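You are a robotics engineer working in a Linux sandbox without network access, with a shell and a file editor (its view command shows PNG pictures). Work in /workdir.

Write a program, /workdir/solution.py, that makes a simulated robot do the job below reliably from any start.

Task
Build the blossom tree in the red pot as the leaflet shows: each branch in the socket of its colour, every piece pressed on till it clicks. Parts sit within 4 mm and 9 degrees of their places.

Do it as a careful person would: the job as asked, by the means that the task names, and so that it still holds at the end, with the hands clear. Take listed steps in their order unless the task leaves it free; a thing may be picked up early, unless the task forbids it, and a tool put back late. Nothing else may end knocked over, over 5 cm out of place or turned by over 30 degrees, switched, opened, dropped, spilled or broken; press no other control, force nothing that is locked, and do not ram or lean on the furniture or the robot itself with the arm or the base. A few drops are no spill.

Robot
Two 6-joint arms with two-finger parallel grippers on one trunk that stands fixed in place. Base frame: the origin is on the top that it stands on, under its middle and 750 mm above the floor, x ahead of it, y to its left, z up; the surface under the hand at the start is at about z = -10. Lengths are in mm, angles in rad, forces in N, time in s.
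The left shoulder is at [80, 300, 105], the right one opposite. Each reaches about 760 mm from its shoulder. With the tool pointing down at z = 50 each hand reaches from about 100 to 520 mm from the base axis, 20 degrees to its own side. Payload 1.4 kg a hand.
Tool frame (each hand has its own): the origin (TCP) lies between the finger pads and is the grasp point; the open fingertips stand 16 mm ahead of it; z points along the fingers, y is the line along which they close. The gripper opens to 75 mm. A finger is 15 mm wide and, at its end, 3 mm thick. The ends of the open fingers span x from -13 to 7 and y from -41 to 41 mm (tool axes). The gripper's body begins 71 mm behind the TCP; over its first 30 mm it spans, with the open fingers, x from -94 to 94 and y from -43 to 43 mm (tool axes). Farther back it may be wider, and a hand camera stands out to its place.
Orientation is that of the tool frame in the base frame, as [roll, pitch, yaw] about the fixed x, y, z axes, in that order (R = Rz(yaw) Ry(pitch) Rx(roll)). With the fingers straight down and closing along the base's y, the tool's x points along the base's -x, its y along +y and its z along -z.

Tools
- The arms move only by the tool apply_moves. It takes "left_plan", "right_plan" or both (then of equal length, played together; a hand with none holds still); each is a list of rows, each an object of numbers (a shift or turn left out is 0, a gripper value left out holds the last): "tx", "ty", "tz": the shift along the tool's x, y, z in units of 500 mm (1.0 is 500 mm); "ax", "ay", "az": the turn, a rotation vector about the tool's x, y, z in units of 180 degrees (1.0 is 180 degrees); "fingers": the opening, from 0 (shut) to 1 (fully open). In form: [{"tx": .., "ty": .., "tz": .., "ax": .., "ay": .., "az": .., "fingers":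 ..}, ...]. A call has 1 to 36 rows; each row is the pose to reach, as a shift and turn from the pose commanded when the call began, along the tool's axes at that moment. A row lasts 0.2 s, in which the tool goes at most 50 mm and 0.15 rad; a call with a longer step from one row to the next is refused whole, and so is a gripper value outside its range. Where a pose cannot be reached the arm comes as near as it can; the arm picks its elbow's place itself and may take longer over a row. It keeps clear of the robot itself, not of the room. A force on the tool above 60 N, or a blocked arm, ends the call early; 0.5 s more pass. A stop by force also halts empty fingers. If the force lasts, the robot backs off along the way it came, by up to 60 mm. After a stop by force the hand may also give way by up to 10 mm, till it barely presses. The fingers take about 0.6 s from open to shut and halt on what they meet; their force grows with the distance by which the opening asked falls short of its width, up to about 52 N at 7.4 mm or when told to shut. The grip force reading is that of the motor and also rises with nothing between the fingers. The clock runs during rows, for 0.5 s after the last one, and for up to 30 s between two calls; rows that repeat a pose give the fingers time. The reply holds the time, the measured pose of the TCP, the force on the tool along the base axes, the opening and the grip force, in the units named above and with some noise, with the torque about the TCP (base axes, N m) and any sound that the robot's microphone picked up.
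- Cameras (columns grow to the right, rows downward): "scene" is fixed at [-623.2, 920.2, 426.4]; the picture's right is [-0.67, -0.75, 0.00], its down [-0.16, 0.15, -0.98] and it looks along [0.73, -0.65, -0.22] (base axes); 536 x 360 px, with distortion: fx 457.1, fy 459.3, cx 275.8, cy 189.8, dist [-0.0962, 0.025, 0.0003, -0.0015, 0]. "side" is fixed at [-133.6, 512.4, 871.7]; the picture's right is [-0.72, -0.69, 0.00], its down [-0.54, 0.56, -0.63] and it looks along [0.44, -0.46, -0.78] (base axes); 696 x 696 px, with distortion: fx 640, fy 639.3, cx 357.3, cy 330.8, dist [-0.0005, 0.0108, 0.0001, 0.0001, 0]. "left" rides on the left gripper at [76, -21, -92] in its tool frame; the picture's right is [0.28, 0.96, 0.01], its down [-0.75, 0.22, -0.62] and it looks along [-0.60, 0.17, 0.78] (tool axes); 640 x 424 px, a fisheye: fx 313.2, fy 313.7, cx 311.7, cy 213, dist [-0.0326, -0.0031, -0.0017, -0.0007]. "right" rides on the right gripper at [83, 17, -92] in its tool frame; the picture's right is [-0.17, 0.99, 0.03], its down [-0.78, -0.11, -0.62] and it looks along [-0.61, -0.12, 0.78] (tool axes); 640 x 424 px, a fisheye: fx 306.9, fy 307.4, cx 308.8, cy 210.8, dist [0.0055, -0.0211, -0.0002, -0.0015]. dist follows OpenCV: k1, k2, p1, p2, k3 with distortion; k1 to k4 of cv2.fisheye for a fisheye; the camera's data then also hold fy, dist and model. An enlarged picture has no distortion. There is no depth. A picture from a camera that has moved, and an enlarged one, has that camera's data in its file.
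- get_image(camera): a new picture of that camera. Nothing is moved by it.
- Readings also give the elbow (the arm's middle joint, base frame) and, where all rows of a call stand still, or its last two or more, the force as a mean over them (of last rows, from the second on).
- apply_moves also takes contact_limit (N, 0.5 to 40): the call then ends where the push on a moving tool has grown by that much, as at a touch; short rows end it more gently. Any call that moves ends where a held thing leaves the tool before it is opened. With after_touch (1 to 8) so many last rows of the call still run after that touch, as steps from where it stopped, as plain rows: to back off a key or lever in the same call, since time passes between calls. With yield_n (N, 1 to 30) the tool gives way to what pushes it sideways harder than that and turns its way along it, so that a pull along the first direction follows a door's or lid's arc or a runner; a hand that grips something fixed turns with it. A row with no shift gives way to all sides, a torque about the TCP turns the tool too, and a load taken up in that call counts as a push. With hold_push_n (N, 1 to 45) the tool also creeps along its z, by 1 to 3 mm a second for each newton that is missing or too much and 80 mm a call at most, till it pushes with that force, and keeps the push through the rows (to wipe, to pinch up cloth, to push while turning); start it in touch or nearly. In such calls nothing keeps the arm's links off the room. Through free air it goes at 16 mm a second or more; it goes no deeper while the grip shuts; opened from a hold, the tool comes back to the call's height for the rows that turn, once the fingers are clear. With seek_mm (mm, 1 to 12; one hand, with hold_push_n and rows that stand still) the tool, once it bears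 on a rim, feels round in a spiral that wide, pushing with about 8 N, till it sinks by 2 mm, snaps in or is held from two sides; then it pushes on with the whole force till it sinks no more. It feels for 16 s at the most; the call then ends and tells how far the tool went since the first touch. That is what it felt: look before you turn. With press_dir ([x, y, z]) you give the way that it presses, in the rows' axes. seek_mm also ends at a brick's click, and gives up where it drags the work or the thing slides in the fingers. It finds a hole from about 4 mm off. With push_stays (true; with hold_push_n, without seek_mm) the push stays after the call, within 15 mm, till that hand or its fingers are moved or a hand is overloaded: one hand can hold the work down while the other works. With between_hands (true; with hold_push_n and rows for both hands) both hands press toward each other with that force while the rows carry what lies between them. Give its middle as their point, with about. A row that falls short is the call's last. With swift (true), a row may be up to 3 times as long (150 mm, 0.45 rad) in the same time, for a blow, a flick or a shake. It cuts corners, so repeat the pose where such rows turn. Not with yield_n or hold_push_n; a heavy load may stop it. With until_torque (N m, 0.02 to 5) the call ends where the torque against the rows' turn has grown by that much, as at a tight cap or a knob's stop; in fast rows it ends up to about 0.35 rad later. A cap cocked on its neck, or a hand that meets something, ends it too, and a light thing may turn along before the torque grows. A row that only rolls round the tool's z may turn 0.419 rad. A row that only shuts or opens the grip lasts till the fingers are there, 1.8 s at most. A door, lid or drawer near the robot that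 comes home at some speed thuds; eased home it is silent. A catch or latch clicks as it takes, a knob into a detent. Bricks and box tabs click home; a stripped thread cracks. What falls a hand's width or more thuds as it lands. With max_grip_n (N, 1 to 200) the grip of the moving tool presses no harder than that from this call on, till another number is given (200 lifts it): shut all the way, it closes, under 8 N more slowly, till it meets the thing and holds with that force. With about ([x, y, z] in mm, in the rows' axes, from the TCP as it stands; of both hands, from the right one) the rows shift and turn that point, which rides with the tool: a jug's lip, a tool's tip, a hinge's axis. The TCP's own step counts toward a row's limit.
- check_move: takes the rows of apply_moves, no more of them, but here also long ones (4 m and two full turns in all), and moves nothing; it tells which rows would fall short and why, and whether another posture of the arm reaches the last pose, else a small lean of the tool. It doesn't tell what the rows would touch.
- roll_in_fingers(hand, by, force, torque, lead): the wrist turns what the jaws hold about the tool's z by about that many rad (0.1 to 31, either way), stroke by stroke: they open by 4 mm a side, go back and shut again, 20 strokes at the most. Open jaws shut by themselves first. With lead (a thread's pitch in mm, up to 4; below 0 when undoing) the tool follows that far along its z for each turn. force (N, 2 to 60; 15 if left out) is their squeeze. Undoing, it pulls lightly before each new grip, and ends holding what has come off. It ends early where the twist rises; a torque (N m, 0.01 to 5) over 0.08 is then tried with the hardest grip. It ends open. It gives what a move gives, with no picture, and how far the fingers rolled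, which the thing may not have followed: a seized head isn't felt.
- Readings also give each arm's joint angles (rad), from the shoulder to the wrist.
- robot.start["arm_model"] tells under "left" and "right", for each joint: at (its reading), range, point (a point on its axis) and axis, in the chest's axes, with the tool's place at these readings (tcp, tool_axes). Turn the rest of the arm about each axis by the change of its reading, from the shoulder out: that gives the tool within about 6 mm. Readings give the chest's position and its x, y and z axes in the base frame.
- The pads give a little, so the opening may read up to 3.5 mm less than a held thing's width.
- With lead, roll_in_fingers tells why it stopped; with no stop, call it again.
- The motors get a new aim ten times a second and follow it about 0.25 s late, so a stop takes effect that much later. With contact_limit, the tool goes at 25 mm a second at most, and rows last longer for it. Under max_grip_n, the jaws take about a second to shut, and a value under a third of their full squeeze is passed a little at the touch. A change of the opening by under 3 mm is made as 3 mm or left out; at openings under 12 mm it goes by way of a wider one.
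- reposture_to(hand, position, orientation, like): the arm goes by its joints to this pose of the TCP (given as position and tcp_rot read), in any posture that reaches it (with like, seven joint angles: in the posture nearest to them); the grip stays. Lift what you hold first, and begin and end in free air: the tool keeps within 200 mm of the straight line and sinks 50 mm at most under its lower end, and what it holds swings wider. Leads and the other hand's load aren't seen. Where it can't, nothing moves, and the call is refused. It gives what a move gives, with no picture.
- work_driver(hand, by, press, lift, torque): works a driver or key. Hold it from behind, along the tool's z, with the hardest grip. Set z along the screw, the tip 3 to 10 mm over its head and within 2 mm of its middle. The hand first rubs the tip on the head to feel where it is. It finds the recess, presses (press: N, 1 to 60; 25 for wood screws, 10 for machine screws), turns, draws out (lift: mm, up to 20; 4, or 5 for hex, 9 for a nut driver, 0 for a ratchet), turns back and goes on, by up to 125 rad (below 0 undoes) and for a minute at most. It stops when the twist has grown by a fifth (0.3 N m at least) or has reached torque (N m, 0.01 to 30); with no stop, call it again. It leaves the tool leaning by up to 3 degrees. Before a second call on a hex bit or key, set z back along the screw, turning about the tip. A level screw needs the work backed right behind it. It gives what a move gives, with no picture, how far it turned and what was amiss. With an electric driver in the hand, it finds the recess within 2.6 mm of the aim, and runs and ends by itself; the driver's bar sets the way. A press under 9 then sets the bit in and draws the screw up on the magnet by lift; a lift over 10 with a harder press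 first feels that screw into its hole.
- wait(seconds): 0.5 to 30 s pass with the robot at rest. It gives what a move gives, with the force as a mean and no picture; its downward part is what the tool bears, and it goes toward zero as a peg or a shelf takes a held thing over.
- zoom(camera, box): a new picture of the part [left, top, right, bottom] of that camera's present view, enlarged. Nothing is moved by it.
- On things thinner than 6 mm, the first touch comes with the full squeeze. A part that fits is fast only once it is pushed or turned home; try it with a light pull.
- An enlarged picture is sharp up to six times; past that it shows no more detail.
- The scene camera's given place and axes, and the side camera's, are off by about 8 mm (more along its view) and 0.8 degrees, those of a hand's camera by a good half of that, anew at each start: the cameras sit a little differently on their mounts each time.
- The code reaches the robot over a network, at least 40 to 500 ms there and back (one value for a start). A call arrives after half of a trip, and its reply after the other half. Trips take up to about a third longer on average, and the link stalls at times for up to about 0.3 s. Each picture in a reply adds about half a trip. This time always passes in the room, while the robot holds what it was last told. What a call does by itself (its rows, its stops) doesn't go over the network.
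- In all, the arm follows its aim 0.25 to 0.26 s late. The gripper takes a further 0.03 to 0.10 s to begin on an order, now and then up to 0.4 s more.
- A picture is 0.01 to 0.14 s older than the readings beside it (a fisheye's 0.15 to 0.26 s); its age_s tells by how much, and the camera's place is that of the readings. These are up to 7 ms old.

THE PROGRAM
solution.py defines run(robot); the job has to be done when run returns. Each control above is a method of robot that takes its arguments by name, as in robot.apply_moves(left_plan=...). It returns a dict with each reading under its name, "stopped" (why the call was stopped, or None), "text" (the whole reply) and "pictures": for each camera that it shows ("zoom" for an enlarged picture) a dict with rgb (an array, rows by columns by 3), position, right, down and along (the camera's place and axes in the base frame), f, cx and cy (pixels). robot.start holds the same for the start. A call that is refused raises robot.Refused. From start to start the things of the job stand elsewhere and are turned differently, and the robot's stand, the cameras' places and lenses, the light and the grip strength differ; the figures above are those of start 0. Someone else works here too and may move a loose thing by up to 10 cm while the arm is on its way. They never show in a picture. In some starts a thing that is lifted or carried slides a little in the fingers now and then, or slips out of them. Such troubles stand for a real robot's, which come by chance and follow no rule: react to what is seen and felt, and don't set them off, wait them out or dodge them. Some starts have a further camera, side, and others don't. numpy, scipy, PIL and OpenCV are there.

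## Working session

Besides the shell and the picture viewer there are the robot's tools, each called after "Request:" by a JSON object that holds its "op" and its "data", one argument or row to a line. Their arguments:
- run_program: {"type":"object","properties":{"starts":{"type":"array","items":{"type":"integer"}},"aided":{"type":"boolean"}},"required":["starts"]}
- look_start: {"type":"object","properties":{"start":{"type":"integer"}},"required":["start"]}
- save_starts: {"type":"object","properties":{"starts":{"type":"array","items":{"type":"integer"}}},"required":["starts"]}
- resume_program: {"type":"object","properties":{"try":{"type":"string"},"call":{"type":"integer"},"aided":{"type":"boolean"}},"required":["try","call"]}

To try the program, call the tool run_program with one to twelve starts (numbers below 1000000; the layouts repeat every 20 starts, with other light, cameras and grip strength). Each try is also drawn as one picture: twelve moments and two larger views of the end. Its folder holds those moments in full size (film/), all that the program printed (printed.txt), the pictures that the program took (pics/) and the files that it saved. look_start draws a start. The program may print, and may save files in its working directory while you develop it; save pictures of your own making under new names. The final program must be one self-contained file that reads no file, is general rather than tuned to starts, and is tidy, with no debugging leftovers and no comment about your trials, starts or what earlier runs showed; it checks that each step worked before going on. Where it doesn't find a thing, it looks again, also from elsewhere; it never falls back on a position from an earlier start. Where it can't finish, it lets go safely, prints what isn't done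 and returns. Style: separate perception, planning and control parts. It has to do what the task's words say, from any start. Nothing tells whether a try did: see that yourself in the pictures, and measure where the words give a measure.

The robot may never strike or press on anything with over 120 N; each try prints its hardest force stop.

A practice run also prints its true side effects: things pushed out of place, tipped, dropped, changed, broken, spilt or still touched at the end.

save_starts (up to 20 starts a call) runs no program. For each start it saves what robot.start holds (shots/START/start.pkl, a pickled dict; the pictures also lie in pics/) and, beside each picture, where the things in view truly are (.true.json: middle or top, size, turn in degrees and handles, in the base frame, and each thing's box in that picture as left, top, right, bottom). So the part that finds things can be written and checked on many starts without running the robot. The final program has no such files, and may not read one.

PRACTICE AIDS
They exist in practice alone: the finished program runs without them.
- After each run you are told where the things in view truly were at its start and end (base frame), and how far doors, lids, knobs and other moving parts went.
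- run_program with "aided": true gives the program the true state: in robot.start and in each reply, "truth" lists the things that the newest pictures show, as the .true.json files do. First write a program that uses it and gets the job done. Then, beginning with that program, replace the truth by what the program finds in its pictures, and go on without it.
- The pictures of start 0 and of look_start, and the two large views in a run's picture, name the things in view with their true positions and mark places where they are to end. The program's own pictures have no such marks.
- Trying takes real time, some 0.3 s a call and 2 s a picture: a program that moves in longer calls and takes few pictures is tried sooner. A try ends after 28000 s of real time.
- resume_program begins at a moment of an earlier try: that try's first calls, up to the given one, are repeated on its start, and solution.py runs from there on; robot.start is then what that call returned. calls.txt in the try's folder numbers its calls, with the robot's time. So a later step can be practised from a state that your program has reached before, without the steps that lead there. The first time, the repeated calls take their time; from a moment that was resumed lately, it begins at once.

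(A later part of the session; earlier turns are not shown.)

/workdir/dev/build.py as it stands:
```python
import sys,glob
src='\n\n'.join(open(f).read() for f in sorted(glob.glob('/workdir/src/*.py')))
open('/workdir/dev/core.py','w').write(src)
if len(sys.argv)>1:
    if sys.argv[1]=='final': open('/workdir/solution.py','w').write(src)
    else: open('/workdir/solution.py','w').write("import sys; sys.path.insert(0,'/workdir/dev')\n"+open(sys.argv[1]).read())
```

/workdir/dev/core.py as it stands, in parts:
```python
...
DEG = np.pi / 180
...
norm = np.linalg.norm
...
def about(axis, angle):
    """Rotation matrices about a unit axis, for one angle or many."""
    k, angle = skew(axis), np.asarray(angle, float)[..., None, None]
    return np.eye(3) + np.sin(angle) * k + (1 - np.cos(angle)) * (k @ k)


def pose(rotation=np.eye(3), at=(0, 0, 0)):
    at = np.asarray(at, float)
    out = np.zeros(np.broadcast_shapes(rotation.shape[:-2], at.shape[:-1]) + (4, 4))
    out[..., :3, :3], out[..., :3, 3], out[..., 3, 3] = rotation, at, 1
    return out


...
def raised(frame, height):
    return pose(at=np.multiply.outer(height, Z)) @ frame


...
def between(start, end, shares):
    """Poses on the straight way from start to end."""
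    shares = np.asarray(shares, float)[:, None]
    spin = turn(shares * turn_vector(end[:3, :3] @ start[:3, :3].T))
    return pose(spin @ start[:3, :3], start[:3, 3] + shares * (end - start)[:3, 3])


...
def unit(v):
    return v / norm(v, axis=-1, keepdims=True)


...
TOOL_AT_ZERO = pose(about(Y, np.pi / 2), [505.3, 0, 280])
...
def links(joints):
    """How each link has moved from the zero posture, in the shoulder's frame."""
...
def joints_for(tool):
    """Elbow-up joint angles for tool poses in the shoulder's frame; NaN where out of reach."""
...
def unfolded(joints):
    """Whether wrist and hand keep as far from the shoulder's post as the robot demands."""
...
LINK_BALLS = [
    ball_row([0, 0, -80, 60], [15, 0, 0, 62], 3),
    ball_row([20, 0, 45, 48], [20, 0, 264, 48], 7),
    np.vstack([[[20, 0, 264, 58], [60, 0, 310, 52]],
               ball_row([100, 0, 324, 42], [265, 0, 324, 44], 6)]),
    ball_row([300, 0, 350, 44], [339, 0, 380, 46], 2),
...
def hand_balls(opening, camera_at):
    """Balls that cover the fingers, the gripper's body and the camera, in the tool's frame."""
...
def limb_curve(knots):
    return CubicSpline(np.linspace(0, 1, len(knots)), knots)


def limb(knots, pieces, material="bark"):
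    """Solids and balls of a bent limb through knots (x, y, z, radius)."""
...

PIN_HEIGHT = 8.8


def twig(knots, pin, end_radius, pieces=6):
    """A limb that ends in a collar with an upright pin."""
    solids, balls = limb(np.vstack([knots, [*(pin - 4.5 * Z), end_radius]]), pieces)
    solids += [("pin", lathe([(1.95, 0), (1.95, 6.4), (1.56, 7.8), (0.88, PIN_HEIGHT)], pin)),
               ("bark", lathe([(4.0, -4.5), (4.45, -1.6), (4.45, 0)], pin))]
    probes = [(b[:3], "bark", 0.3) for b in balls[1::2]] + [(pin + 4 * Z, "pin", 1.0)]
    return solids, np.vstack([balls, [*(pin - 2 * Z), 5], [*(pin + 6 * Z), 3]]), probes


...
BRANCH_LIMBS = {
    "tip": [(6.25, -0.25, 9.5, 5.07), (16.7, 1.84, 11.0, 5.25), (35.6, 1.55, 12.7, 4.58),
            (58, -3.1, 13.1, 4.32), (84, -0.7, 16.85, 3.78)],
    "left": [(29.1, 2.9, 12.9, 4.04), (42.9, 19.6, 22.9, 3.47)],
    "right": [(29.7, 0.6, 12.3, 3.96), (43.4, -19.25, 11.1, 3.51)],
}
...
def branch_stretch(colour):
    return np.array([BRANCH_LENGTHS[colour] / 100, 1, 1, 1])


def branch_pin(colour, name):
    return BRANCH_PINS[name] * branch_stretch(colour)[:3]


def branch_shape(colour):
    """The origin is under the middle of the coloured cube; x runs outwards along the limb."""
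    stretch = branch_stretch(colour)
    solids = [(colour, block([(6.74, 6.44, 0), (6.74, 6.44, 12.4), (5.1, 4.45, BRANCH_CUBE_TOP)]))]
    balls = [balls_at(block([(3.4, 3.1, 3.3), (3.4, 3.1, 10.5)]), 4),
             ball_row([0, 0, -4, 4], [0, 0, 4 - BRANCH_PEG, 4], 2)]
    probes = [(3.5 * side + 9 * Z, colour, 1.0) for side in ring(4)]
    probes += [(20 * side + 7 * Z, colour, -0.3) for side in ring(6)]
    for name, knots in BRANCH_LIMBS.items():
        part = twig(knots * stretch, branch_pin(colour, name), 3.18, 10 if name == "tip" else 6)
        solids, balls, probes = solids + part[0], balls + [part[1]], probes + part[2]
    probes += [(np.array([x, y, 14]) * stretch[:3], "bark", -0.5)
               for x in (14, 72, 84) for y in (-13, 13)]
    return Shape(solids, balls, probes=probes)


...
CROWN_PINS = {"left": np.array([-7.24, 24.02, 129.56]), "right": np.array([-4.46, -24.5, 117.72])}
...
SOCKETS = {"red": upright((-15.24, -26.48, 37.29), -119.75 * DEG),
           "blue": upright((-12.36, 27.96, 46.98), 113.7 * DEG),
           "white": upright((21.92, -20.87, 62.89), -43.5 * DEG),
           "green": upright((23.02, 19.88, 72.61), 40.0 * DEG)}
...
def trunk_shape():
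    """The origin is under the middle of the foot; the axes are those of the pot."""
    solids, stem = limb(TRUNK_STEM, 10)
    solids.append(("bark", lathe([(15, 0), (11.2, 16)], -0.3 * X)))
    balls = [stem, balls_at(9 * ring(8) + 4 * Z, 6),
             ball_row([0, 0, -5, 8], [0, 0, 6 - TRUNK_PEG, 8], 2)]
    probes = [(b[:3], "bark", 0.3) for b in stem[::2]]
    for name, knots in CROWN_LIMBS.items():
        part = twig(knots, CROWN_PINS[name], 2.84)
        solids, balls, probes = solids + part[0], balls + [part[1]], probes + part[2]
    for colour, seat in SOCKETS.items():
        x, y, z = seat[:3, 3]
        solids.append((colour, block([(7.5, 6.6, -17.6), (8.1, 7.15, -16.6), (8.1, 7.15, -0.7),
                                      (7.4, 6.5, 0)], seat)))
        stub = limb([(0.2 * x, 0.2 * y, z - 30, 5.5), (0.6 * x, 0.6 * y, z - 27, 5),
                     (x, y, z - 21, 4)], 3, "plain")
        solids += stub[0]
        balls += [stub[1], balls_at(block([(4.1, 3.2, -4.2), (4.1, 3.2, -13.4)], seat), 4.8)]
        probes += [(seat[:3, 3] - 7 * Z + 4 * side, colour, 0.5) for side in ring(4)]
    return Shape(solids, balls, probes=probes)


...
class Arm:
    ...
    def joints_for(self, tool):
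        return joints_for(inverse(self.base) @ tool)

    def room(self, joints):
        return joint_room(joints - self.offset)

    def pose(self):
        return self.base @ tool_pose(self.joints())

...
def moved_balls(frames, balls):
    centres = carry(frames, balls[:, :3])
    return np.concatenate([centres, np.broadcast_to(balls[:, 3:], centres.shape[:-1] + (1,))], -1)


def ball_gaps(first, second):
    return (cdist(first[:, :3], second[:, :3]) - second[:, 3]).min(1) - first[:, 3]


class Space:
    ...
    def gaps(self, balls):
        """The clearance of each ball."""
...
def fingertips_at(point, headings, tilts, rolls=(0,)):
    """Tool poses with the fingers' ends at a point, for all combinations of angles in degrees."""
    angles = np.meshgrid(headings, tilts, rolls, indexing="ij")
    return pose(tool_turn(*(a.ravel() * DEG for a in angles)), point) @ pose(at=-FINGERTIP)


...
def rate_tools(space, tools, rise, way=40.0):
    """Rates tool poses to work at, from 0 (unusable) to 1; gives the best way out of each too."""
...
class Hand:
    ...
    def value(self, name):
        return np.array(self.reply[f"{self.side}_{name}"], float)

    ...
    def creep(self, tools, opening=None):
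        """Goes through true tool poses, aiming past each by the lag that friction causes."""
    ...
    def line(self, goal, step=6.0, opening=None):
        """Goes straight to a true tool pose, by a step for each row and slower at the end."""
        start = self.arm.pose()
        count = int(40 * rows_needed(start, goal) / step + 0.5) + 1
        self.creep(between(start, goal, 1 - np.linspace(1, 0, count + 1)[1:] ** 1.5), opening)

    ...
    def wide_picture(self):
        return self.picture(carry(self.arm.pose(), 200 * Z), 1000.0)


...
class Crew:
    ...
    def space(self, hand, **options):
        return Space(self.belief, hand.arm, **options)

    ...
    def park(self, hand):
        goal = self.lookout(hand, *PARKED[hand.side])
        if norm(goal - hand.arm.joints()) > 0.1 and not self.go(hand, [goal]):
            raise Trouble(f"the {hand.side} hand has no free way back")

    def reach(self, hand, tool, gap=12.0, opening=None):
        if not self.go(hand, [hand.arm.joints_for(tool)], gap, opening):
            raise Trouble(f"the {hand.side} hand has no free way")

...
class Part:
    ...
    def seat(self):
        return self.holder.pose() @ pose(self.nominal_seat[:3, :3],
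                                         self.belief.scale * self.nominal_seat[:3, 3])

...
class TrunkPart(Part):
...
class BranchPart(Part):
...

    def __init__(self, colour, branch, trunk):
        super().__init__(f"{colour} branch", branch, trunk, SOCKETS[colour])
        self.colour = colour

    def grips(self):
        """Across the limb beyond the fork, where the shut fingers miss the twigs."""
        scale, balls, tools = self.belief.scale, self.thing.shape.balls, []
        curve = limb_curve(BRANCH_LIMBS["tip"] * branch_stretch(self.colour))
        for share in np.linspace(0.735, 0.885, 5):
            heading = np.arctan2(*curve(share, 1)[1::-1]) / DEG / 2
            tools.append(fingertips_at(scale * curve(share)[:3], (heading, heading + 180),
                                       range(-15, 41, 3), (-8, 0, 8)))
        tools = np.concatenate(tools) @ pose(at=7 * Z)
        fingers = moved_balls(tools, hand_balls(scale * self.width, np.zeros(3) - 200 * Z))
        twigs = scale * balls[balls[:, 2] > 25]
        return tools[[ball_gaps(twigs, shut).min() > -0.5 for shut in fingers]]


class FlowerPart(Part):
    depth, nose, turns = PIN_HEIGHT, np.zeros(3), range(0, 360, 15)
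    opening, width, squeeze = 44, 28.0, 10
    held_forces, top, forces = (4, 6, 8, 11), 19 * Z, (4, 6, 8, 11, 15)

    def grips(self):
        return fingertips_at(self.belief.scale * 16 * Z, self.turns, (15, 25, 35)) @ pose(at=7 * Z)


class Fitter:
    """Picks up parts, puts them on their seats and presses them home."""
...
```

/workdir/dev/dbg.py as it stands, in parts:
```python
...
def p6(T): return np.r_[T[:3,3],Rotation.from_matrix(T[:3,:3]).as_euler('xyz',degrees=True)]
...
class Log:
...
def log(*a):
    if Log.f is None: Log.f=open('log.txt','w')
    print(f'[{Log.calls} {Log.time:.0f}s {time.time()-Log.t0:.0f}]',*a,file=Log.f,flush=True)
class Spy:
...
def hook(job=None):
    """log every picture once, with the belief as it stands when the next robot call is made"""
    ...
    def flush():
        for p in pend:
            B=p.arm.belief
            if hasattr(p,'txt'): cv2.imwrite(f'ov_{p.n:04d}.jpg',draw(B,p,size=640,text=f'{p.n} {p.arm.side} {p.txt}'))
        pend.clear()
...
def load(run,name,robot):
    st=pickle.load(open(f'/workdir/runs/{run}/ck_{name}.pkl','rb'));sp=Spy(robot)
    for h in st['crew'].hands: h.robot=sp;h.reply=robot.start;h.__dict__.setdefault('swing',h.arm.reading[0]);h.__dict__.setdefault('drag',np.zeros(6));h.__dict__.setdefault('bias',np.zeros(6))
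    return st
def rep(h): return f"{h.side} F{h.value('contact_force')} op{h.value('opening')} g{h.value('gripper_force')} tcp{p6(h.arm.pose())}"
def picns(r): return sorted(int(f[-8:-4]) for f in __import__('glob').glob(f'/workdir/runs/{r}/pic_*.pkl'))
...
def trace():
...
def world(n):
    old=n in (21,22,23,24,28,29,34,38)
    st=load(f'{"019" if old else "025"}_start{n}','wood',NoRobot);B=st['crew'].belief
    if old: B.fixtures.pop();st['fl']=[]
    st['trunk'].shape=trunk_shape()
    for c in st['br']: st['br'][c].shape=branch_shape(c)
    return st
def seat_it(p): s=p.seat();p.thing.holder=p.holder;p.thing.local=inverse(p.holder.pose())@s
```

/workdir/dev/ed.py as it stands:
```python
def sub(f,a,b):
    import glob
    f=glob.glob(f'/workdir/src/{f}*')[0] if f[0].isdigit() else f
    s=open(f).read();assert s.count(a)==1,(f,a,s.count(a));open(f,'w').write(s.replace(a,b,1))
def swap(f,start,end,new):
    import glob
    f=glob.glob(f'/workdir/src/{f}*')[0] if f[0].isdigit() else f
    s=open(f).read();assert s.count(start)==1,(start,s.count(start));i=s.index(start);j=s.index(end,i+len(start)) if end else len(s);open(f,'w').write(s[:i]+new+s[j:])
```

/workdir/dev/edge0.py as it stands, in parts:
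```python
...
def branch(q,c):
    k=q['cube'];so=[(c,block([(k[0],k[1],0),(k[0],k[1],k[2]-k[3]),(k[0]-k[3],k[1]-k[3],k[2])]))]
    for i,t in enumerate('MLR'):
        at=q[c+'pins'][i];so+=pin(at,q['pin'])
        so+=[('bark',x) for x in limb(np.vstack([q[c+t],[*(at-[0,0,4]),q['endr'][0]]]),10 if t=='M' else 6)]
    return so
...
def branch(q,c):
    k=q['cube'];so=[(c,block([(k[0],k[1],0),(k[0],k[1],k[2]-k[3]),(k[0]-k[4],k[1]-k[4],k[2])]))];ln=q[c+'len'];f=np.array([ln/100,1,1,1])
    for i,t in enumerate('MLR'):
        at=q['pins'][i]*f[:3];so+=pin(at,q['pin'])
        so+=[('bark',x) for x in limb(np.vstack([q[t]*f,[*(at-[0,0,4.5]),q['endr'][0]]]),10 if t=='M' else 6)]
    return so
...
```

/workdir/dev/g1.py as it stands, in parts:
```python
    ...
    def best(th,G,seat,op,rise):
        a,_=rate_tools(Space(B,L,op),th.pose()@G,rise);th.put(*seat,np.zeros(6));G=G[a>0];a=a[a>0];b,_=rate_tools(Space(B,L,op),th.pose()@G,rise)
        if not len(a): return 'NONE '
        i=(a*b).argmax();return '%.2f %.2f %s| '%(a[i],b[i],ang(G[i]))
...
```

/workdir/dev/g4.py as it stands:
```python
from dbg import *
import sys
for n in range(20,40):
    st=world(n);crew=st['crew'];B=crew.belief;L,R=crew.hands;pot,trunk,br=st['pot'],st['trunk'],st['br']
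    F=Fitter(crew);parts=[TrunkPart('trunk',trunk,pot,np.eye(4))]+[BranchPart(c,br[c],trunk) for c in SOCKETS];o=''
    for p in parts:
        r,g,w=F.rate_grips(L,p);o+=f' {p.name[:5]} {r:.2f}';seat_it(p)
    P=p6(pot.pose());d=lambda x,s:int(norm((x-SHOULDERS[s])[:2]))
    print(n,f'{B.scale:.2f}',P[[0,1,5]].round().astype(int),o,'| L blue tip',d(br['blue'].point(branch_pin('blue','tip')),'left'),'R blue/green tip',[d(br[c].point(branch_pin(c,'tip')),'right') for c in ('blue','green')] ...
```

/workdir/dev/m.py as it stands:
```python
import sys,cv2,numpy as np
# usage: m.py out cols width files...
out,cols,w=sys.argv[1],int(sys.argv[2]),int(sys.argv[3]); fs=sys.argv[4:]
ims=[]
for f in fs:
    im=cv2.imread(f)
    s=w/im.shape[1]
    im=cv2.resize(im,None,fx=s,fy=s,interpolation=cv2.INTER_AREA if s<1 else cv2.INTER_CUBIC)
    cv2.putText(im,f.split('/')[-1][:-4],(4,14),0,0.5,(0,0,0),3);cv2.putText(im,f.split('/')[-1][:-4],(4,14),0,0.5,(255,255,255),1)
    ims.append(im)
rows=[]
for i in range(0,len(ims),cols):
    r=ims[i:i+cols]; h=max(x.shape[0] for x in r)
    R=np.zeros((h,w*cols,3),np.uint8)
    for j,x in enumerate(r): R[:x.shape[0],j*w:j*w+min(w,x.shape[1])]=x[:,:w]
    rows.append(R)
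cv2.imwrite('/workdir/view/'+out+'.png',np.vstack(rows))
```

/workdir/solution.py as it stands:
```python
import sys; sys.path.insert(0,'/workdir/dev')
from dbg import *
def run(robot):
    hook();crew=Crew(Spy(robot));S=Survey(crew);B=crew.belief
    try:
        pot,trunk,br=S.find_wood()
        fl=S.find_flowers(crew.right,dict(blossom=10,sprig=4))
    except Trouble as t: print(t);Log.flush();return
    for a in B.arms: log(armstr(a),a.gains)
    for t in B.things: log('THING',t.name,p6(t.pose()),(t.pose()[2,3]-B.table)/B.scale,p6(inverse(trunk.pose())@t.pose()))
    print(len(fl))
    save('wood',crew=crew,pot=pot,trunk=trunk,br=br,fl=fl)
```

View /workdir/view/a.png

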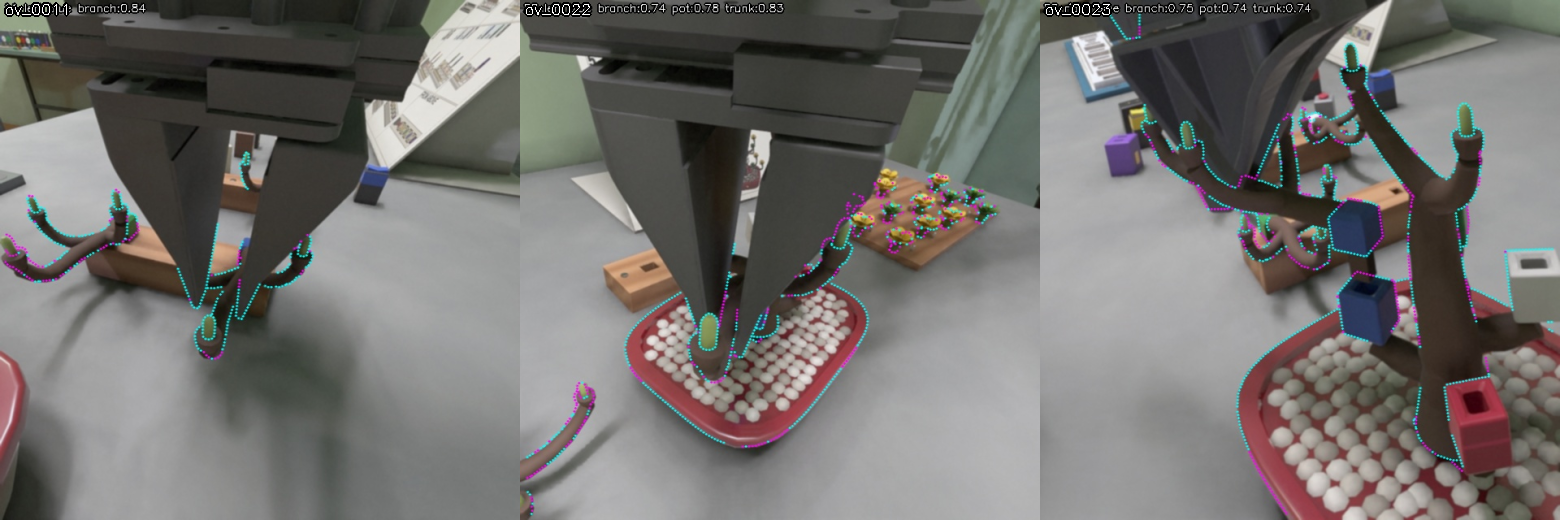

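```bash
cd /workdir/dev; cat > q.py <<'EOF'
from ed import *
swap('20','def twig(knots','    solids += [("pin"','''def twig(knots, pieces=6):
    """A limb that ends in a collar with an upright pin."""
    solids, balls = limb(knots, pieces)
    pin = knots[-1, :3] + COLLAR_HEIGHT * Z
''')
sub('20','PIN_HEIGHT = 8.8','PIN_HEIGHT, COLLAR_HEIGHT = 8.8, 4.5')
sub('20','[(4.0, -4.5), (4.45','[(4.0, -COLLAR_HEIGHT), (4.45')
sub('20','''def branch_shape(colour):''','''def branch_knots(colour, name):
    end = branch_pin(colour, name) - COLLAR_HEIGHT * Z
    return np.vstack([BRANCH_LIMBS[name] * branch_stretch(colour), [*end, 3.18]])


def branch_shape(colour):''')
sub('20','''    for name, knots in BRANCH_LIMBS.items():
        part = twig(knots * stretch, branch_pin(colour, name), 3.18, 10 if name == "tip" else 6)''','''    for name in BRANCH_LIMBS:
        part = twig(branch_knots(colour, name), 10 if name == "tip" else 6)''')
sub('20','twig(knots, CROWN_PINS[name], 2.84)','twig(np.vstack([knots, [*(CROWN_PINS[name] - COLLAR_HEIGHT * Z), 2.84]]))')
swap('70','        """Across the limb beyond','class FlowerPart','''        """Across the limb or a twig, where the shut fingers miss the rest of the branch."""
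        scale, grips = self.belief.scale, []
        balls, shut = scale * self.thing.shape.balls, hand_balls(scale * self.width, -200 * Z)
        for name, shares in self.HANDLES.items():
            curve = limb_curve(branch_knots(self.colour, name))
            for share in shares:
                point, heading = scale * curve(share)[:3], np.arctan2(*curve(share, 1)[1::-1]) / DEG
                tools = fingertips_at(point, (heading, heading + 180), range(-15, 41, 5),
                                      (-8, 0, 8)) @ pose(at=7 * Z)
                rest = balls[norm(balls[:, :3] - point, axis=1) > 15]
                grips += [t for t in tools if ball_gaps(rest, moved_balls(t, shut)).min() > -0.8]
        return np.array(grips)


''')
sub('70','''    def __init__(self, colour, branch''','''    HANDLES = {"tip": (0.57, 0.6, 0.63, 0.66, 0.7), "left": (0.35, 0.45, 0.55),
               "right": (0.35, 0.45, 0.55)}  # how far along each limb it may be gripped

    def __init__(self, colour, branch''')
EOF
python3 q.py; python3 build.py; sed -i "s/o+=f' {p.name\[:5\]} {r:.2f}';/o+=f' {p.name[:1]} {r:.2f}{p6(g)[[0,1,4,5]].round().astype(int).tolist()}'.replace(', ',',');/; s/,'| L blue tip.*/)/" g4.py; python3 g4.py
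```

```text
20 1.01 [269 133  11]  t 0.55[-2,2,24,90] r 0.15[68,-3,0,-177] b 0.11[61,-3,15,0] w 0.23[62,-3,20,-173] g 0.10[45,-3,30,175]
21 1.01 [274  63  -5]  t 0.38[-2,2,24,90] r 0.14[42,17,20,-130] b 0.11[61,-3,15,0] w 0.22[62,-3,20,-173] g 0.10[46,-3,30,175]
22 0.94 [254 148  24]  t 0.71[-2,2,24,90] r 0.17[63,-3,5,-177] b 0.00[51,-2,0,171] w 0.23[59,-3,15,-173] g 0.06[54,-3,20,-172]
23 0.96 [288 124  -2]  t 0.52[-2,2,24,90] r 0.21[69,-3,10,-174] b 0.13[67,-2,20,7] w 0.21[60,-3,15,-173] g 0.09[35,21,-15,-125]
24 0.96 [248  63  -4]  t 0.65[-2,2,24,90] r 0.16[64,-3,5,-177] b 0.11[58,-3,20,0] w 0.23[59,-3,15,-173] g 0.17[55,-3,15,-172]
25 1.04 [199  72  -1]  t 0.50[-2,2,24,90] r 0.12[43,18,20,-130] b 0.04[61,-3,5,0] w 0.21[64,-3,20,-173] g 0.07[47,-3,30,175]
26 1.04 [269  40 -19]  t 0.20[-2,6,40,90] r 0.12[70,-3,5,-177] b 0.10[62,-3,15,0] w 0.21[36,15,40,-126] g 0.07[46,-3,35,175]
27 1.06 [283  36 -12]  t 0.19[-2,6,40,90] r 0.10[44,18,20,-130] b 0.11[73,-3,15,7] w 0.18[65,-3,25,-173] g 0.08[47,-3,35,175]
28 0.95 [247 150   1]  t 0.67[-2,2,24,90] r 0.16[42,20,10,-130] b 0.14[67,-2,20,7] w 0.19[34,16,25,-126] g 0.12[35,20,-15,-125]
29 0.98 [261 105   2]  t 0.62[-2,2,24,90] r 0.14[40,17,20,-130] b 0.13[68,-2,20,7] w 0.20[61,-3,15,-173] g 0.11[38,23,-15,-125]
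30 1.04 [298 106   9]  t 0.33[-2,2,24,90] r 0.16[74,-3,10,-174] b 0.12[65,-3,30,0] w 0.20[36,15,40,-126] g 0.06[47,-3,30,175]
31 1.03 [229 170  16]  t 0.46[-2,2,24,90] r 0.12[42,18,20,-130] b 0.00[54,-2,5,172] w 0.17[64,-3,15,-173] g 0.05[46,-3,30,175]
32 1.01 [236 145  10]  t 0.56[-2,0,16,90] r 0.14[41,17,20,-130] b 0.08[60,-3,10,0] w 0.20[63,-3,15,-173] g 0.19[58,-3,20,-172]
33 0.95 [271 104   7]  t 0.65[-2,2,24,90] r 0.15[42,20,10,-130] b 0.15[66,-2,20,7] w 0.20[59,-3,15,-173] g 0.15[55,-3,15,-172]
34 1.01 [253  92  -3]  t 0.52[-2,2,24,90] r 0.14[42,17,20,-130] b 0.13[71,-2,20,7] w 0.19[63,-3,15,-173] g 0.18[58,-3,20,-172]
35 0.98 [235 175   9]  t 0.56[-2,2,24,90] r 0.14[40,17,20,-130] b 0.11[59,-3,15,0] w 0.20[61,-3,15,-173] g 0.09[36,21,-15,-125]
36 0.97 [257 176   9]  t 0.57[-2,2,24,90] r 0.14[40,17,20,-130] b 0.13[68,-2,20,7] w 0.19[60,-3,15,-173] g 0.09[36,21,-15,-125]
37 0.99 [230 173  15]  t 0.59[-2,2,24,90] r 0.14[41,17,20,-130] b 0.00[53,-2,0,171] w 0.16[34,15,35,-126] g 0.09[36,21,-15,-125]
38 0.96 [250 147  -3]  t 0.61[-2,2,24,90] r 0.15[42,20,10,-130] b 0.15[67,-2,20,7] w 0.18[34,16,25,-126] g 0.11[35,21,-15,-125]
39 0.95 [275  34  -1]  t 0.58[-2,2,24,90] r 0.15[42,20,10,-130] b 0.16[66,-2,20,7] w 0.22[59,-3,15,-173] g 0.13[55,-3,15,-172]
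```

```bash
cd /workdir/dev; cat > q.py <<'EOF'
from ed import *
swap('70','                rest = balls[norm','        return np.array(grips)','''                grips += [t for t in tools if ball_gaps(balls, moved_balls(t, shut)).min() > -0.8]
''')
EOF
python3 q.py; python3 build.py; cat > g5.py <<'EOF'
from dbg import *
import sys
st=world(int(sys.argv[1]));crew=st['crew'];B=crew.belief;L,R=crew.hands;pot,trunk,br=st['pot'],st['trunk'],st['br']
F=Fitter(crew);parts=[TrunkPart('trunk',trunk,pot,np.eye(4))]+[BranchPart(c,br[c],trunk) for c in SOCKETS];o=''
for p in parts[:2]: seat_it(p)
p=parts[2];g=p.grips();A=np.array([p6(x) for x in g]);key=[(int(np.sign(a[1])*(abs(a[1])>9)),int(round(a[5]/45)*45)%360) for a in A]
import collections;print(collections.Counter(key))
for nm_,T in (('pick',p.thing.pose()),('place',p.seat())):
    p.thing.local=T
    sp=crew.space(L,opening=17,ignore=[R.arm]);r,w=rate_tools(sp,T@g,21);q=L.arm.joints_for(T@g)
    for k in set(key):
        ii=[i for i in range(len(g)) if key[i]==k and L.arm.room(q[i])>.05];best=None
        for i in ii:
            fr=[L.arm.base@f for f in links(q[i])];hand=moved_balls(fr[5]@TOOL_AT_ZERO,sp.hand);limbs=[moved_balls(f,b) for f,b in zip(fr,LINK_BALLS)]
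            gh=sp.gaps(hand);own=min(ball_gaps(hand,limbs[0]).min(),ball_gaps(hand,limbs[1]).min());v=min(gh.min(),own-7)
            if best is None or v>best[0]: best=(round(v,1),A[i].round(),round(gh.min(),1),sp.hand[gh.argmin()].round(),round(own),unfolded(q[i]-L.arm.offset),round(r[i],2))
        print(nm_,k,len(ii),best)
EOF
python3 g5.py 22; python3 g5.py 31
```

```text
Counter({(0, 0): 116, (0, 180): 109, (1, 45): 52, (1, 225): 29, (-1, 135): 14, (-1, 315): 10})
pick (1, 45) 0 None
pick (0, 0) 95 (np.float64(3.8), array([ 66.,  -2.,  22., 180.,  20.,   7.]), np.float64(3.8), array([ -6., -10.,  12.,   2.]), 130, np.True_, np.float64(0.25))
pick (0, 180) 108 (np.float64(4.3), array([  63.,   -3.,   22.,  180.,   15., -173.]), np.float64(4.3), array([-9., 11.,  8.,  2.]), 132, np.True_, np.float64(0.51))
pick (-1, 135) 0 None
pick (-1, 315) 10 (np.float64(-0.4), array([ 42., -23.,  19., 180.,  35., -55.]), np.float64(-0.4), array([ -6., -10.,  12.,   2.]), 87, np.True_, np.float64(0.0))
pick (1, 225) 29 (np.float64(3.9), array([  36.,   15.,   29.,  180.,   25., -129.]), np.float64(3.9), array([-12., -12.,  -7.,   4.]), 75, np.True_, np.float64(0.45))
place (1, 45) 52 (np.float64(3.9), array([ 41.,  21.,  31., 180.,  25.,  51.]), np.float64(3.9), array([  3.,  13., -14.,   5.]), 67, np.True_, np.float64(0.38))
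place (0, 0) 116 (np.float64(0.5), array([ 62.,  -2.,  22., 172.,  -5.,   7.]), np.float64(0.5), array([-20., -16., -32.,   9.]), 9, np.True_, np.float64(0.0))
place (0, 180) 0 None
place (-1, 135) 9 (np.float64(2.2), array([  42.,  -22.,   19., -180.,  -15.,  125.]), np.float64(2.2), array([ 5., 11.,  8.,  2.]), 59, np.True_, np.float64(0.17))
place (-1, 315) 10 (np.float64(-0.0), array([ 43., -23.,  19., 180.,  40., -55.]), np.float64(-0.0), array([ -6., -10.,  12.,   2.]), 60, np.True_, np.float64(0.0))
place (1, 225) 4 (np.float64(4.0), array([  42.,   22.,   31.,  180.,  -15., -129.]), np.float64(4.0), array([ -4., -12.,  -7.,   4.]), 32, np.True_, np.float64(0.31))
Counter({(0, 0): 119, (0, 180): 111, (1, 45): 57, (1, 225): 27, (-1, 135): 12, (-1, 315): 12})
pick (1, 45) 0 None
pick (0, 0) 96 (np.float64(3.5), array([ 71.,  -3.,  23., 180.,  15.,   7.]), np.float64(3.5), array([ -6., -10.,  12.,   2.]), 112, np.True_, np.float64(0.3))
pick (0, 180) 109 (np.float64(4.0), array([  68.,   -3.,   23.,  180.,   25., -173.]), np.float64(4.0), array([ 5., 11.,  8.,  2.]), 111, np.True_, np.float64(0.46))
pick (-1, 135) 0 None
pick (-1, 315) 12 (np.float64(0.9), array([ 46., -24.,  20., 180.,  35., -55.]), np.float64(0.9), array([ -6., -10.,  12.,   2.]), 67, np.True_, np.float64(0.0))
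pick (1, 225) 27 (np.float64(4.0), array([  38.,   15.,   30., -180.,   40., -129.]), np.float64(4.0), array([-16., -11.,  -1.,   3.]), 67, np.True_, np.float64(0.46))
place (1, 45) 50 (np.float64(3.5), array([ 45.,  24.,  33., 180.,  30.,  51.]), np.float64(3.5), array([  3.,  13., -14.,   5.]), 39, np.True_, np.float64(0.3))
place (0, 0) 119 (np.float64(0.1), array([  54.,   -4.,   22., -172.,   10.,   -7.]), np.float64(0.1), array([-10.,  14., -22.,   7.]), 13, np.True_, np.float64(0.0))
place (0, 180) 0 None
place (-1, 135) 8 (np.float64(3.3), array([  46.,  -24.,   20., -180.,  -15.,  125.]), np.float64(3.3), array([ -7.,  13., -14.,   5.]), 58, np.True_, np.float64(0.0))
place (-1, 315) 10 (np.float64(0.7), array([ 46., -24.,  21., 180.,  30., -55.]), np.float64(0.7), array([ -6., -10.,  12.,   2.]), 57, np.True_, np.float64(0.0))
place (1, 225) 5 (np.float64(3.5), array([  45.,   24.,   33.,  180.,  -10., -129.]), np.float64(3.5), array([ -7., -13., -14.,   5.]), 18, np.False_, np.float64(0.0))
```

```bash
cd /workdir/dev; cat > q.py <<'EOF'
from ed import *
swap('70','                point, heading = scale * curve','                grips += [t for','''                point, along = scale * curve(share)[:3], unit(curve(share, 1)[:3])
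                heading = np.arctan2(along[1], along[0]) / DEG
                spins = pose(about(along, np.arange(-36, 37, 9) * DEG), point)
                tools = fingertips_at((0, 0, 0), (heading, heading + 180), range(-15, 41, 5))
                tools = (spins[:, None] @ tools @ pose(at=7 * Z)).reshape(-1, 4, 4)
''')
EOF
python3 q.py; python3 build.py; sed -i 's/\[0,1,4,5\]/[0,1,3,4,5]/' g4.py; time python3 g4.py | cut -c1-22,48-
```

```text
20 1.01 [269 133  11]  0.15[68,-3,180,0,-177] b 0.11[61,-3,180,15,0] w 0.23[62,-3,-180,20,-173] g 0.10[45,-3,-180,30,175]
21 1.01 [274  63  -5]  0.22[72,-4,171,15,-175] b 0.11[61,-3,180,15,0] w 0.22[62,-3,-180,20,-173] g 0.10[46,-3,-180,30,175]
22 0.94 [254 148  24]  0.17[63,-3,180,5,-177] b 0.00[51,0,-162,0,171] w 0.23[59,-3,180,15,-173] g 0.06[54,-3,-180,20,-172]
23 0.96 [288 124  -2]  0.21[69,-3,-180,10,-174] b 0.13[67,-2,180,20,7] w 0.21[60,-3,180,15,-173] g 0.09[35,21,-180,-15,-125]
24 0.96 [248  63  -4]  0.16[64,-3,180,5,-177] b 0.11[58,-3,180,20,0] w 0.23[59,-3,180,15,-173] g 0.17[55,-3,-180,15,-172]
25 1.04 [199  72  -1]  0.12[43,18,180,20,-130] b 0.00[56,0,-162,0,171] w 0.21[64,-3,-180,20,-173] g 0.07[47,-3,-180,30,175]
26 1.04 [269  40 -19] r 0.15[73,-6,161,19,-178] b 0.10[62,-3,180,15,0] w 0.21[36,15,-180,40,-126] g 0.07[46,-3,-180,35,175]
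27 1.06 [283  36 -12] r 0.18[75,-4,171,15,-175] b 0.11[73,-3,180,15,7] w 0.18[65,-3,180,25,-173] g 0.08[47,-3,-180,35,175]
28 0.95 [247 150   1]  0.16[42,20,-180,10,-130] b 0.14[67,-2,180,20,7] w 0.19[34,16,-180,25,-126] g 0.12[35,20,-180,-15,-125]
29 0.98 [261 105   2]  0.14[40,17,180,20,-130] b 0.13[68,-2,180,20,7] w 0.20[61,-3,180,15,-173] g 0.11[38,23,180,-15,-125]
30 1.04 [298 106   9]  0.16[74,-3,-180,10,-174] b 0.12[65,-3,180,30,0] w 0.20[36,15,-180,40,-126] g 0.06[47,-3,-180,30,175]
31 1.03 [229 170  16]  0.12[42,18,180,20,-130] b 0.00[55,0,-162,0,171] w 0.17[64,-3,180,15,-173] g 0.05[46,-3,-180,30,175]
32 1.01 [236 145  10]  0.14[41,17,180,20,-130] b 0.08[60,-3,180,10,0] w 0.20[63,-3,180,15,-173] g 0.19[58,-3,-180,20,-172]
33 0.95 [271 104   7]  0.15[42,20,-180,10,-130] b 0.15[66,-2,180,20,7] w 0.20[59,-3,180,15,-173] g 0.15[55,-3,-180,15,-172]
34 1.01 [253  92  -3]  0.14[42,17,180,20,-130] b 0.13[71,-2,180,20,7] w 0.19[63,-3,180,15,-173] g 0.18[58,-3,-180,20,-172]
35 0.98 [235 175   9]  0.14[40,17,180,20,-130] b 0.11[59,-3,180,15,0] w 0.20[61,-3,180,15,-173] g 0.09[36,21,-180,-15,-125]
36 0.97 [257 176   9]  0.14[40,17,180,20,-130] b 0.13[68,-2,180,20,7] w 0.19[60,-3,180,15,-173] g 0.09[36,21,-180,-15,-125]
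37 0.99 [230 173  15]  0.14[41,17,180,20,-130] b 0.00[53,0,-162,0,171] w 0.16[34,15,-180,35,-126] g 0.09[36,21,-180,-15,-125]
38 0.96 [250 147  -3]  0.15[42,20,-180,10,-130] b 0.15[67,-2,180,20,7] w 0.18[34,16,-180,25,-126] g 0.12[32,18,174,-10,50]
39 0.95 [275  34  -1]  0.21[67,-4,171,15,-175] b 0.16[66,-2,180,20,7] w 0.22[59,-3,180,15,-173] g 0.13[55,-3,-180,15,-172]
real	0m41.947s
user	0m53.217s
sys	0m0.168s
```

```bash
cd /workdir/dev; sed -i 's/print(nm_,k,len(ii),best)/print(nm_,k,len(ii),*(best or []),"| ok:",[A[i][[3,4,5]].round().astype(int).tolist() for i in ii if r[i]>0][:7] if k[0] else "")/' g5.py; python3 g5.py 22;python3 g5.py 25
```

```text
Counter({(0, 0): 129, (0, 180): 126, (1, 45): 110, (1, 225): 36, (-1, 315): 21, (-1, 135): 14, (0, 45): 7, (1, 90): 4, (-1, 90): 4})
pick (1, 45) 29 4.6 [ 35.  19.  31. 167. -16.  42.] 4.6 [-6. 10. 12.  2.] 113 True 0.24 | ok: [[159, -12, 39], [159, -8, 37], [165, -16, 44], [155, -15, 30], [161, -17, 37], [161, -13, 35], [161, -8, 34]]
pick (0, 0) 98 3.8 [ 66.  -2.  22. 180.  20.   7.] 3.8 [ -6. -10.  12.   2.] 130 True 0.25 | ok: 
pick (0, 45) 0 | ok: 
pick (0, 180) 123 4.3 [  63.   -3.   22.  180.   15. -173.] 4.3 [-9. 11.  8.  2.] 132 True 0.51 | ok: 
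pick (-1, 135) 0 | ok: []
pick (-1, 90) 0 | ok: []
pick (-1, 315) 21 -0.4 [ 42. -23.  19. 180.  35. -55.] -0.4 [ -6. -10.  12.   2.] 87 True 0.0 | ok: []
pick (1, 225) 36 3.9 [  36.   15.   29.  180.   25. -129.] 3.9 [-12. -12.  -7.   4.] 75 True 0.45 | ok: [[-150, 39, -123], [-160, 40, -125], [-171, 35, -128], [-170, 40, -127], [180, 30, -128], [-180, 35, -128], [-180, 40, -128]]
pick (1, 90) 0 | ok: []
place (1, 45) 97 3.9 [ 41.  21.  31. 180.  25.  51.] 3.9 [  3.  13. -14.   5.] 67 True 0.38 | ok: [[180, 30, 51], [180, 35, 51], [180, 40, 51], [-166, -1, 63], [-166, 3, 64], [180, 20, 51], [180, 25, 51]]
place (0, 0) 129 -0.5 [ 62.  -1.  22. 171.  -5.   6.] -0.5 [-20. -16. -32.   9.] 8 True 0.0 | ok: 
place (0, 45) 7 -39.9 [  67.   -7.   20. -142.   19.   26.] 3.1 [-20.  12.  -7.   4.] -33 True 0.0 | ok: 
place (0, 180) 0 | ok: 
place (-1, 135) 9 2.2 [ 42. -22.  19. 180. -15. 125.] 2.2 [ 5. 11.  8.  2.] 59 True 0.17 | ok: [[180, -15, 125], [-180, -10, 125], [180, 0, 125], [-180, 5, 125]]
place (-1, 90) 0 | ok: []
place (-1, 315) 18 -0.0 [ 43. -23.  19. 180.  40. -55.] -0.0 [ -6. -10.  12.   2.] 60 True 0.0 | ok: []
place (1, 225) 5 4.0 [  42.   22.   31.  180.  -15. -129.] 4.0 [ -4. -12.  -7.   4.] 32 True 0.31 | ok: [[-180, -15, -129], [180, -15, -129], [180, -10, -129], [180, -5, -129], [174, -15, -121]]
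place (1, 90) 4 1.1 [  40.   15.   29. -159.    2.   70.] 1.1 [-32.  14. -22.   7.] 54 True 0.02 | ok: [[-159, 2, 70], [-153, -1, 75]]
Counter({(0, 0): 133, (0, 180): 128, (1, 45): 115, (1, 225): 35, (-1, 315): 33, (-1, 135): 14, (0, 45): 7, (1, 90): 7, (-1, 90): 6, (0, 315): 1})
pick (1, 45) 13 1.4 [ 39.  23.  33. 155. -15.  30.] 1.4 [ 92. -16. -95.  20.] 134 True 0.05 | ok: [[155, -15, 30]]
pick (0, 0) 53 3.2 [ 62.  -3.  23. 180.  15.   0.] 3.2 [ -9. -11.   8.   2.] 125 True 0.2 | ok: 
pick (0, 315) 0 | ok: 
pick (0, 45) 0 | ok: 
pick (0, 180) 125 4.0 [  68.   -3.   23.  180.   25. -173.] 4.0 [ 5. 11.  8.  2.] 125 True 0.46 | ok: 
pick (-1, 135) 2 -0.2 [ 46. -24.  21. 180. -15. 125.] -0.2 [-26. -18. -44.  11.] 66 True 0.0 | ok: []
pick (-1, 90) 0 | ok: []
pick (-1, 315) 33 0.8 [ 46. -24.  21. 180.  30. -55.] 0.8 [ -6. -10.  12.   2.] 95 True 0.0 | ok: []
pick (1, 225) 35 4.0 [  39.   15.   30. -180.   40. -129.] 4.0 [-16. -11.  -1.   3.] 65 True 0.46 | ok: [[-140, 38, -122], [-150, 39, -123], [-160, 40, -125], [-171, 35, -128], [-170, 40, -127], [180, 15, -128], [180, 30, -128]]
pick (1, 90) 0 | ok: []
place (1, 45) 85 3.5 [ 45.  24.  33. 180.  30.  51.] 3.5 [  3.  13. -14.   5.] 64 True 0.29 | ok: [[180, 30, 51], [180, 35, 51], [-173, 0, 57], [-173, 5, 58], [-173, 10, 58], [-166, -1, 63], [-166, 3, 64]]
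place (0, 0) 133 0.6 [ 58.  -3.  22. 180.  10.  -4.] 0.6 [-68.  20. -60.  13.] 12 True 0.0 | ok: 
place (0, 315) 1 -59.6 [ 70.   1.  20. 137.  31. -25.] -0.8 [ -0.  16. -32.   9.] -53 True 0.0 | ok: 
place (0, 45) 7 -27.4 [  74.   -7.   22. -142.   19.   26.] 3.0 [-25.  13. -14.   5.] -20 True 0.0 | ok: 
place (0, 180) 0 | ok: 
place (-1, 135) 8 3.2 [ 46. -24.  21. 180. -15. 125.] 3.2 [ -7.  13. -14.   5.] 79 True 0.22 | ok: [[180, -15, 125], [180, 0, 125], [-180, 5, 125]]
place (-1, 90) 0 | ok: []
place (-1, 315) 17 1.0 [ 46. -25.  20. 180.  35. -55.] 1.0 [ -6. -10.  12.   2.] 80 True 0.0 | ok: []
place (1, 225) 4 3.4 [  45.   24.   34.  180.  -10. -129.] 3.4 [ -7. -13. -14.   5.] 45 True 0.0 | ok: []
place (1, 90) 7 2.0 [  46.   18.   33. -156.  -10.   74.] 2.0 [  4. -12.  -7.   4.] 66 True 0.15 | ok: [[-159, 2, 70], [-153, -1, 75], [-156, -10, 74]]
```

```bash
cd /workdir; python3 - <<'EOF'
import json,glob,collections
c=collections.Counter();n=collections.Counter()
for f in glob.glob('shots/*/pics/*.true.json'):
    d=json.load(open(f));d=d if isinstance(d,list) else d.get('things',d)
    n[len(d)]+=1
    for t in d: c[t['name'] if isinstance(t,dict) else t]+=1
print(c,n)
EOF
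```

```text
Counter({'yellow blossom': 640, 'green leaf sprig': 240, 'tree trunk': 80, 'red banded branch': 80, 'blue banded branch': 80, 'white banded branch': 80, 'green banded branch': 80}) Counter({16: 80})
```

```bash
cd /workdir/dev; cat > e3.py <<'EOF'
from dbg import *
def run(robot):
    hook();trace();st=load('025_start31','wood',robot);crew=st['crew'];B=crew.belief;L,R=crew.hands;pot,trunk,br=st['pot'],st['trunk'],st['br'];s=B.scale
    crew.park(R)
    tools=pot.pose()@fingertips_at((0,s*84.7+14,-12),(-90,),(0,5,10,15))
    r,w=rate_tools(crew.space(L,opening=50),tools,5);log(r);i=r.argmax()
    crew.reach(L,pose(at=w[i])@tools[i],opening=50);L.line(tools[i]);d=-pot.pose()[:3,1];log(p6(pot.pose()))
    for k in (8,14,20,30,45,60,80,95):
        L.creep(between(L.arm.pose(),pose(at=k*d)@tools[i],np.linspace(0,1,6)[1:]));log(k,rep(L))
        if norm(L.value('contact_force'))>18: break
    L.line(pose(at=-10*d+40*Z)@L.arm.pose());L.line(raised(L.arm.pose(),60));L.wide_picture();Log.flush()
EOF
python3 build.py e3.py
```

```text
(no output)
```

Request:
{"op": "resume_program", "data": {
  "try": "025_start31",
  "call": 73
}}

```text
start 31: the program ran to its end; ended at 160 s after 14 calls; force stops 0; side effects: none; picture: runs/026_start31/film.png
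truly, at the start (base frame, mm): tree trunk middle [364.0, 218.0, 81.0], turned -76.0 degrees; red banded branch middle [167.0, 456.0, 37.0], turned -47.0 degrees; blue banded branch middle [292.0, 351.0, 37.0], turned 80.0 degrees; white banded branch middle [258.0, 486.0, 37.0], turned -123.0 degrees; green banded branch middle [198.0, 335.0, 37.0], turned 153.0 degrees; yellow blossom middle [312.0, -63.0, 17.0], turned -80.0 degrees; yellow blossom middle [403.0, -170.0, 17.0], turned -82.0 degrees; yellow blossom middle [372.0, -111.0, 17.0], turned -70.0 degrees; yellow blossom middle [408.0, -291.0, 17.0], turned -79.0 degrees; green leaf sprig middle [333.0, -188.0, 17.0], turned -76.0 degrees; yellow blossom middle [337.0, -237.0, 17.0], turned -82.0 degrees; yellow blossom middle [348.0, -307.0, 17.0], turned -95.0 degrees; green leaf sprig middle [330.0, -136.0, 17.0], turned -89.0 degrees; yellow blossom middle [451.0, -149.0, 17.0], turned -68.0 degrees; yellow blossom middle [427.0, -51.0, 17.0], turned -56.0 degrees; green leaf sprig middle [443.0, -210.0, 17.0], turned -74.0 degrees
truly, at the end (base frame, mm): tree trunk middle [364.0, 218.0, 81.0], turned -76.0 degrees; red banded branch middle [167.0, 456.0, 37.0], turned -47.0 degrees; blue banded branch middle [292.0, 351.0, 37.0], turned 80.0 degrees; white banded branch middle [258.0, 486.0, 37.0], turned -123.0 degrees; green banded branch middle [198.0, 335.0, 37.0], turned 153.0 degrees; yellow blossom middle [312.0, -63.0, 17.0], turned -80.0 degrees; yellow blossom middle [403.0, -170.0, 17.0], turned -82.0 degrees; yellow blossom middle [372.0, -111.0, 17.0], turned -70.0 degrees; yellow blossom middle [408.0, -291.0, 17.0], turned -79.0 degrees; green leaf sprig middle [333.0, -188.0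, 17.0], turned -76.0 degrees; yellow blossom middle [337.0, -237.0, 17.0], turned -82.0 degrees; yellow blossom middle [348.0, -307.0, 17.0], turned -95.0 degrees; green leaf sprig middle [330.0, -136.0, 17.0], turned -89.0 degrees; yellow blossom middle [451.0, -149.0, 17.0], turned -68.0 degrees; yellow blossom middle [427.0, -51.0, 17.0], turned -56.0 degrees; green leaf sprig middle [443.0, -210.0, 17.0], turned -74.0 degrees
```

```bash
cd /workdir/dev; cat ../runs/026_start31/log.txt | cut -c1-170
```

```text
[0 0s 63] start
[1 134s 64] [0.   0.   0.02 0.25]
[3 140s 67] line e[-0.6  0.4 -0.4] l F[1 1 2] op50.2 g0 
[3 140s 67] [229.33 169.99  40.42  -0.09   0.22  16.3 ]
[4 142s 68] 8 left F[-0.7  0.6 -0.3] op50.2 g0.0 tcp[ 201.11  261.96   42.38 -179.28   14.98  106.44]
[5 144s 69] 14 left F[-1.7  2.1  1.3] op50.2 g0.1 tcp[ 201.1   260.45   42.88 -179.32   13.82  106.83]
[6 146s 71] 20 left F[-1.8  4.3  1.9] op50.2 g0.0 tcp[ 201.57  258.1    43.89 -179.47   12.64  106.76]
[7 148s 73] 30 left F[-0.1  2.4  1.8] op50.2 g0.1 tcp[ 203.44  248.4    44.92 -179.7    12.89  106.47]
[8 149s 75] 45 left F[-1.1  3.7  2.6] op50.2 g0.0 tcp[ 207.8   234.18   46.09 -179.76   12.75  106.66]
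[9 151s 76] 60 left F[-1.9  3.9  4.7] op50.2 g0.0 tcp[ 212.22  220.37   46.65 -179.62   12.83  106.67]
[10 153s 78] 80 left F[-1.1  2.6  5.7] op50.2 g0.0 tcp[ 218.03  201.62   46.51 -179.52   13.07  106.8 ]
[11 155s 80] 95 left F[0.1 4.6 9.4] op50.2 g0.0 tcp[ 222.26  186.56   46.61 -179.33   12.85  106.93]
[12 157s 81] line e[ 0.2 -3.1 -3.4] l F[ 0  0 -2] op50.2 g0 
[13 160s 82] line e[ 0.6 -2.9 -2.9] l F[ 0  1 -1] op50.2 g0 
```

```bash
cd /workdir/dev; rm -f ../view/a.png; ls ../runs/026_start31/film; python3 m.py a 3 520 ../runs/026_start31/ov_0014.jpg ../runs/026_start31/film/00* ../runs/026_start31/film/11*
```

```text
00_0s.png
01_15s.png
02_29s.png
03_37s.png
04_66s.png
05_84s.png
06_96s.png
07_110s.png
08_127s.png
09_134s.png
10_151s.png
11_160s.png
```

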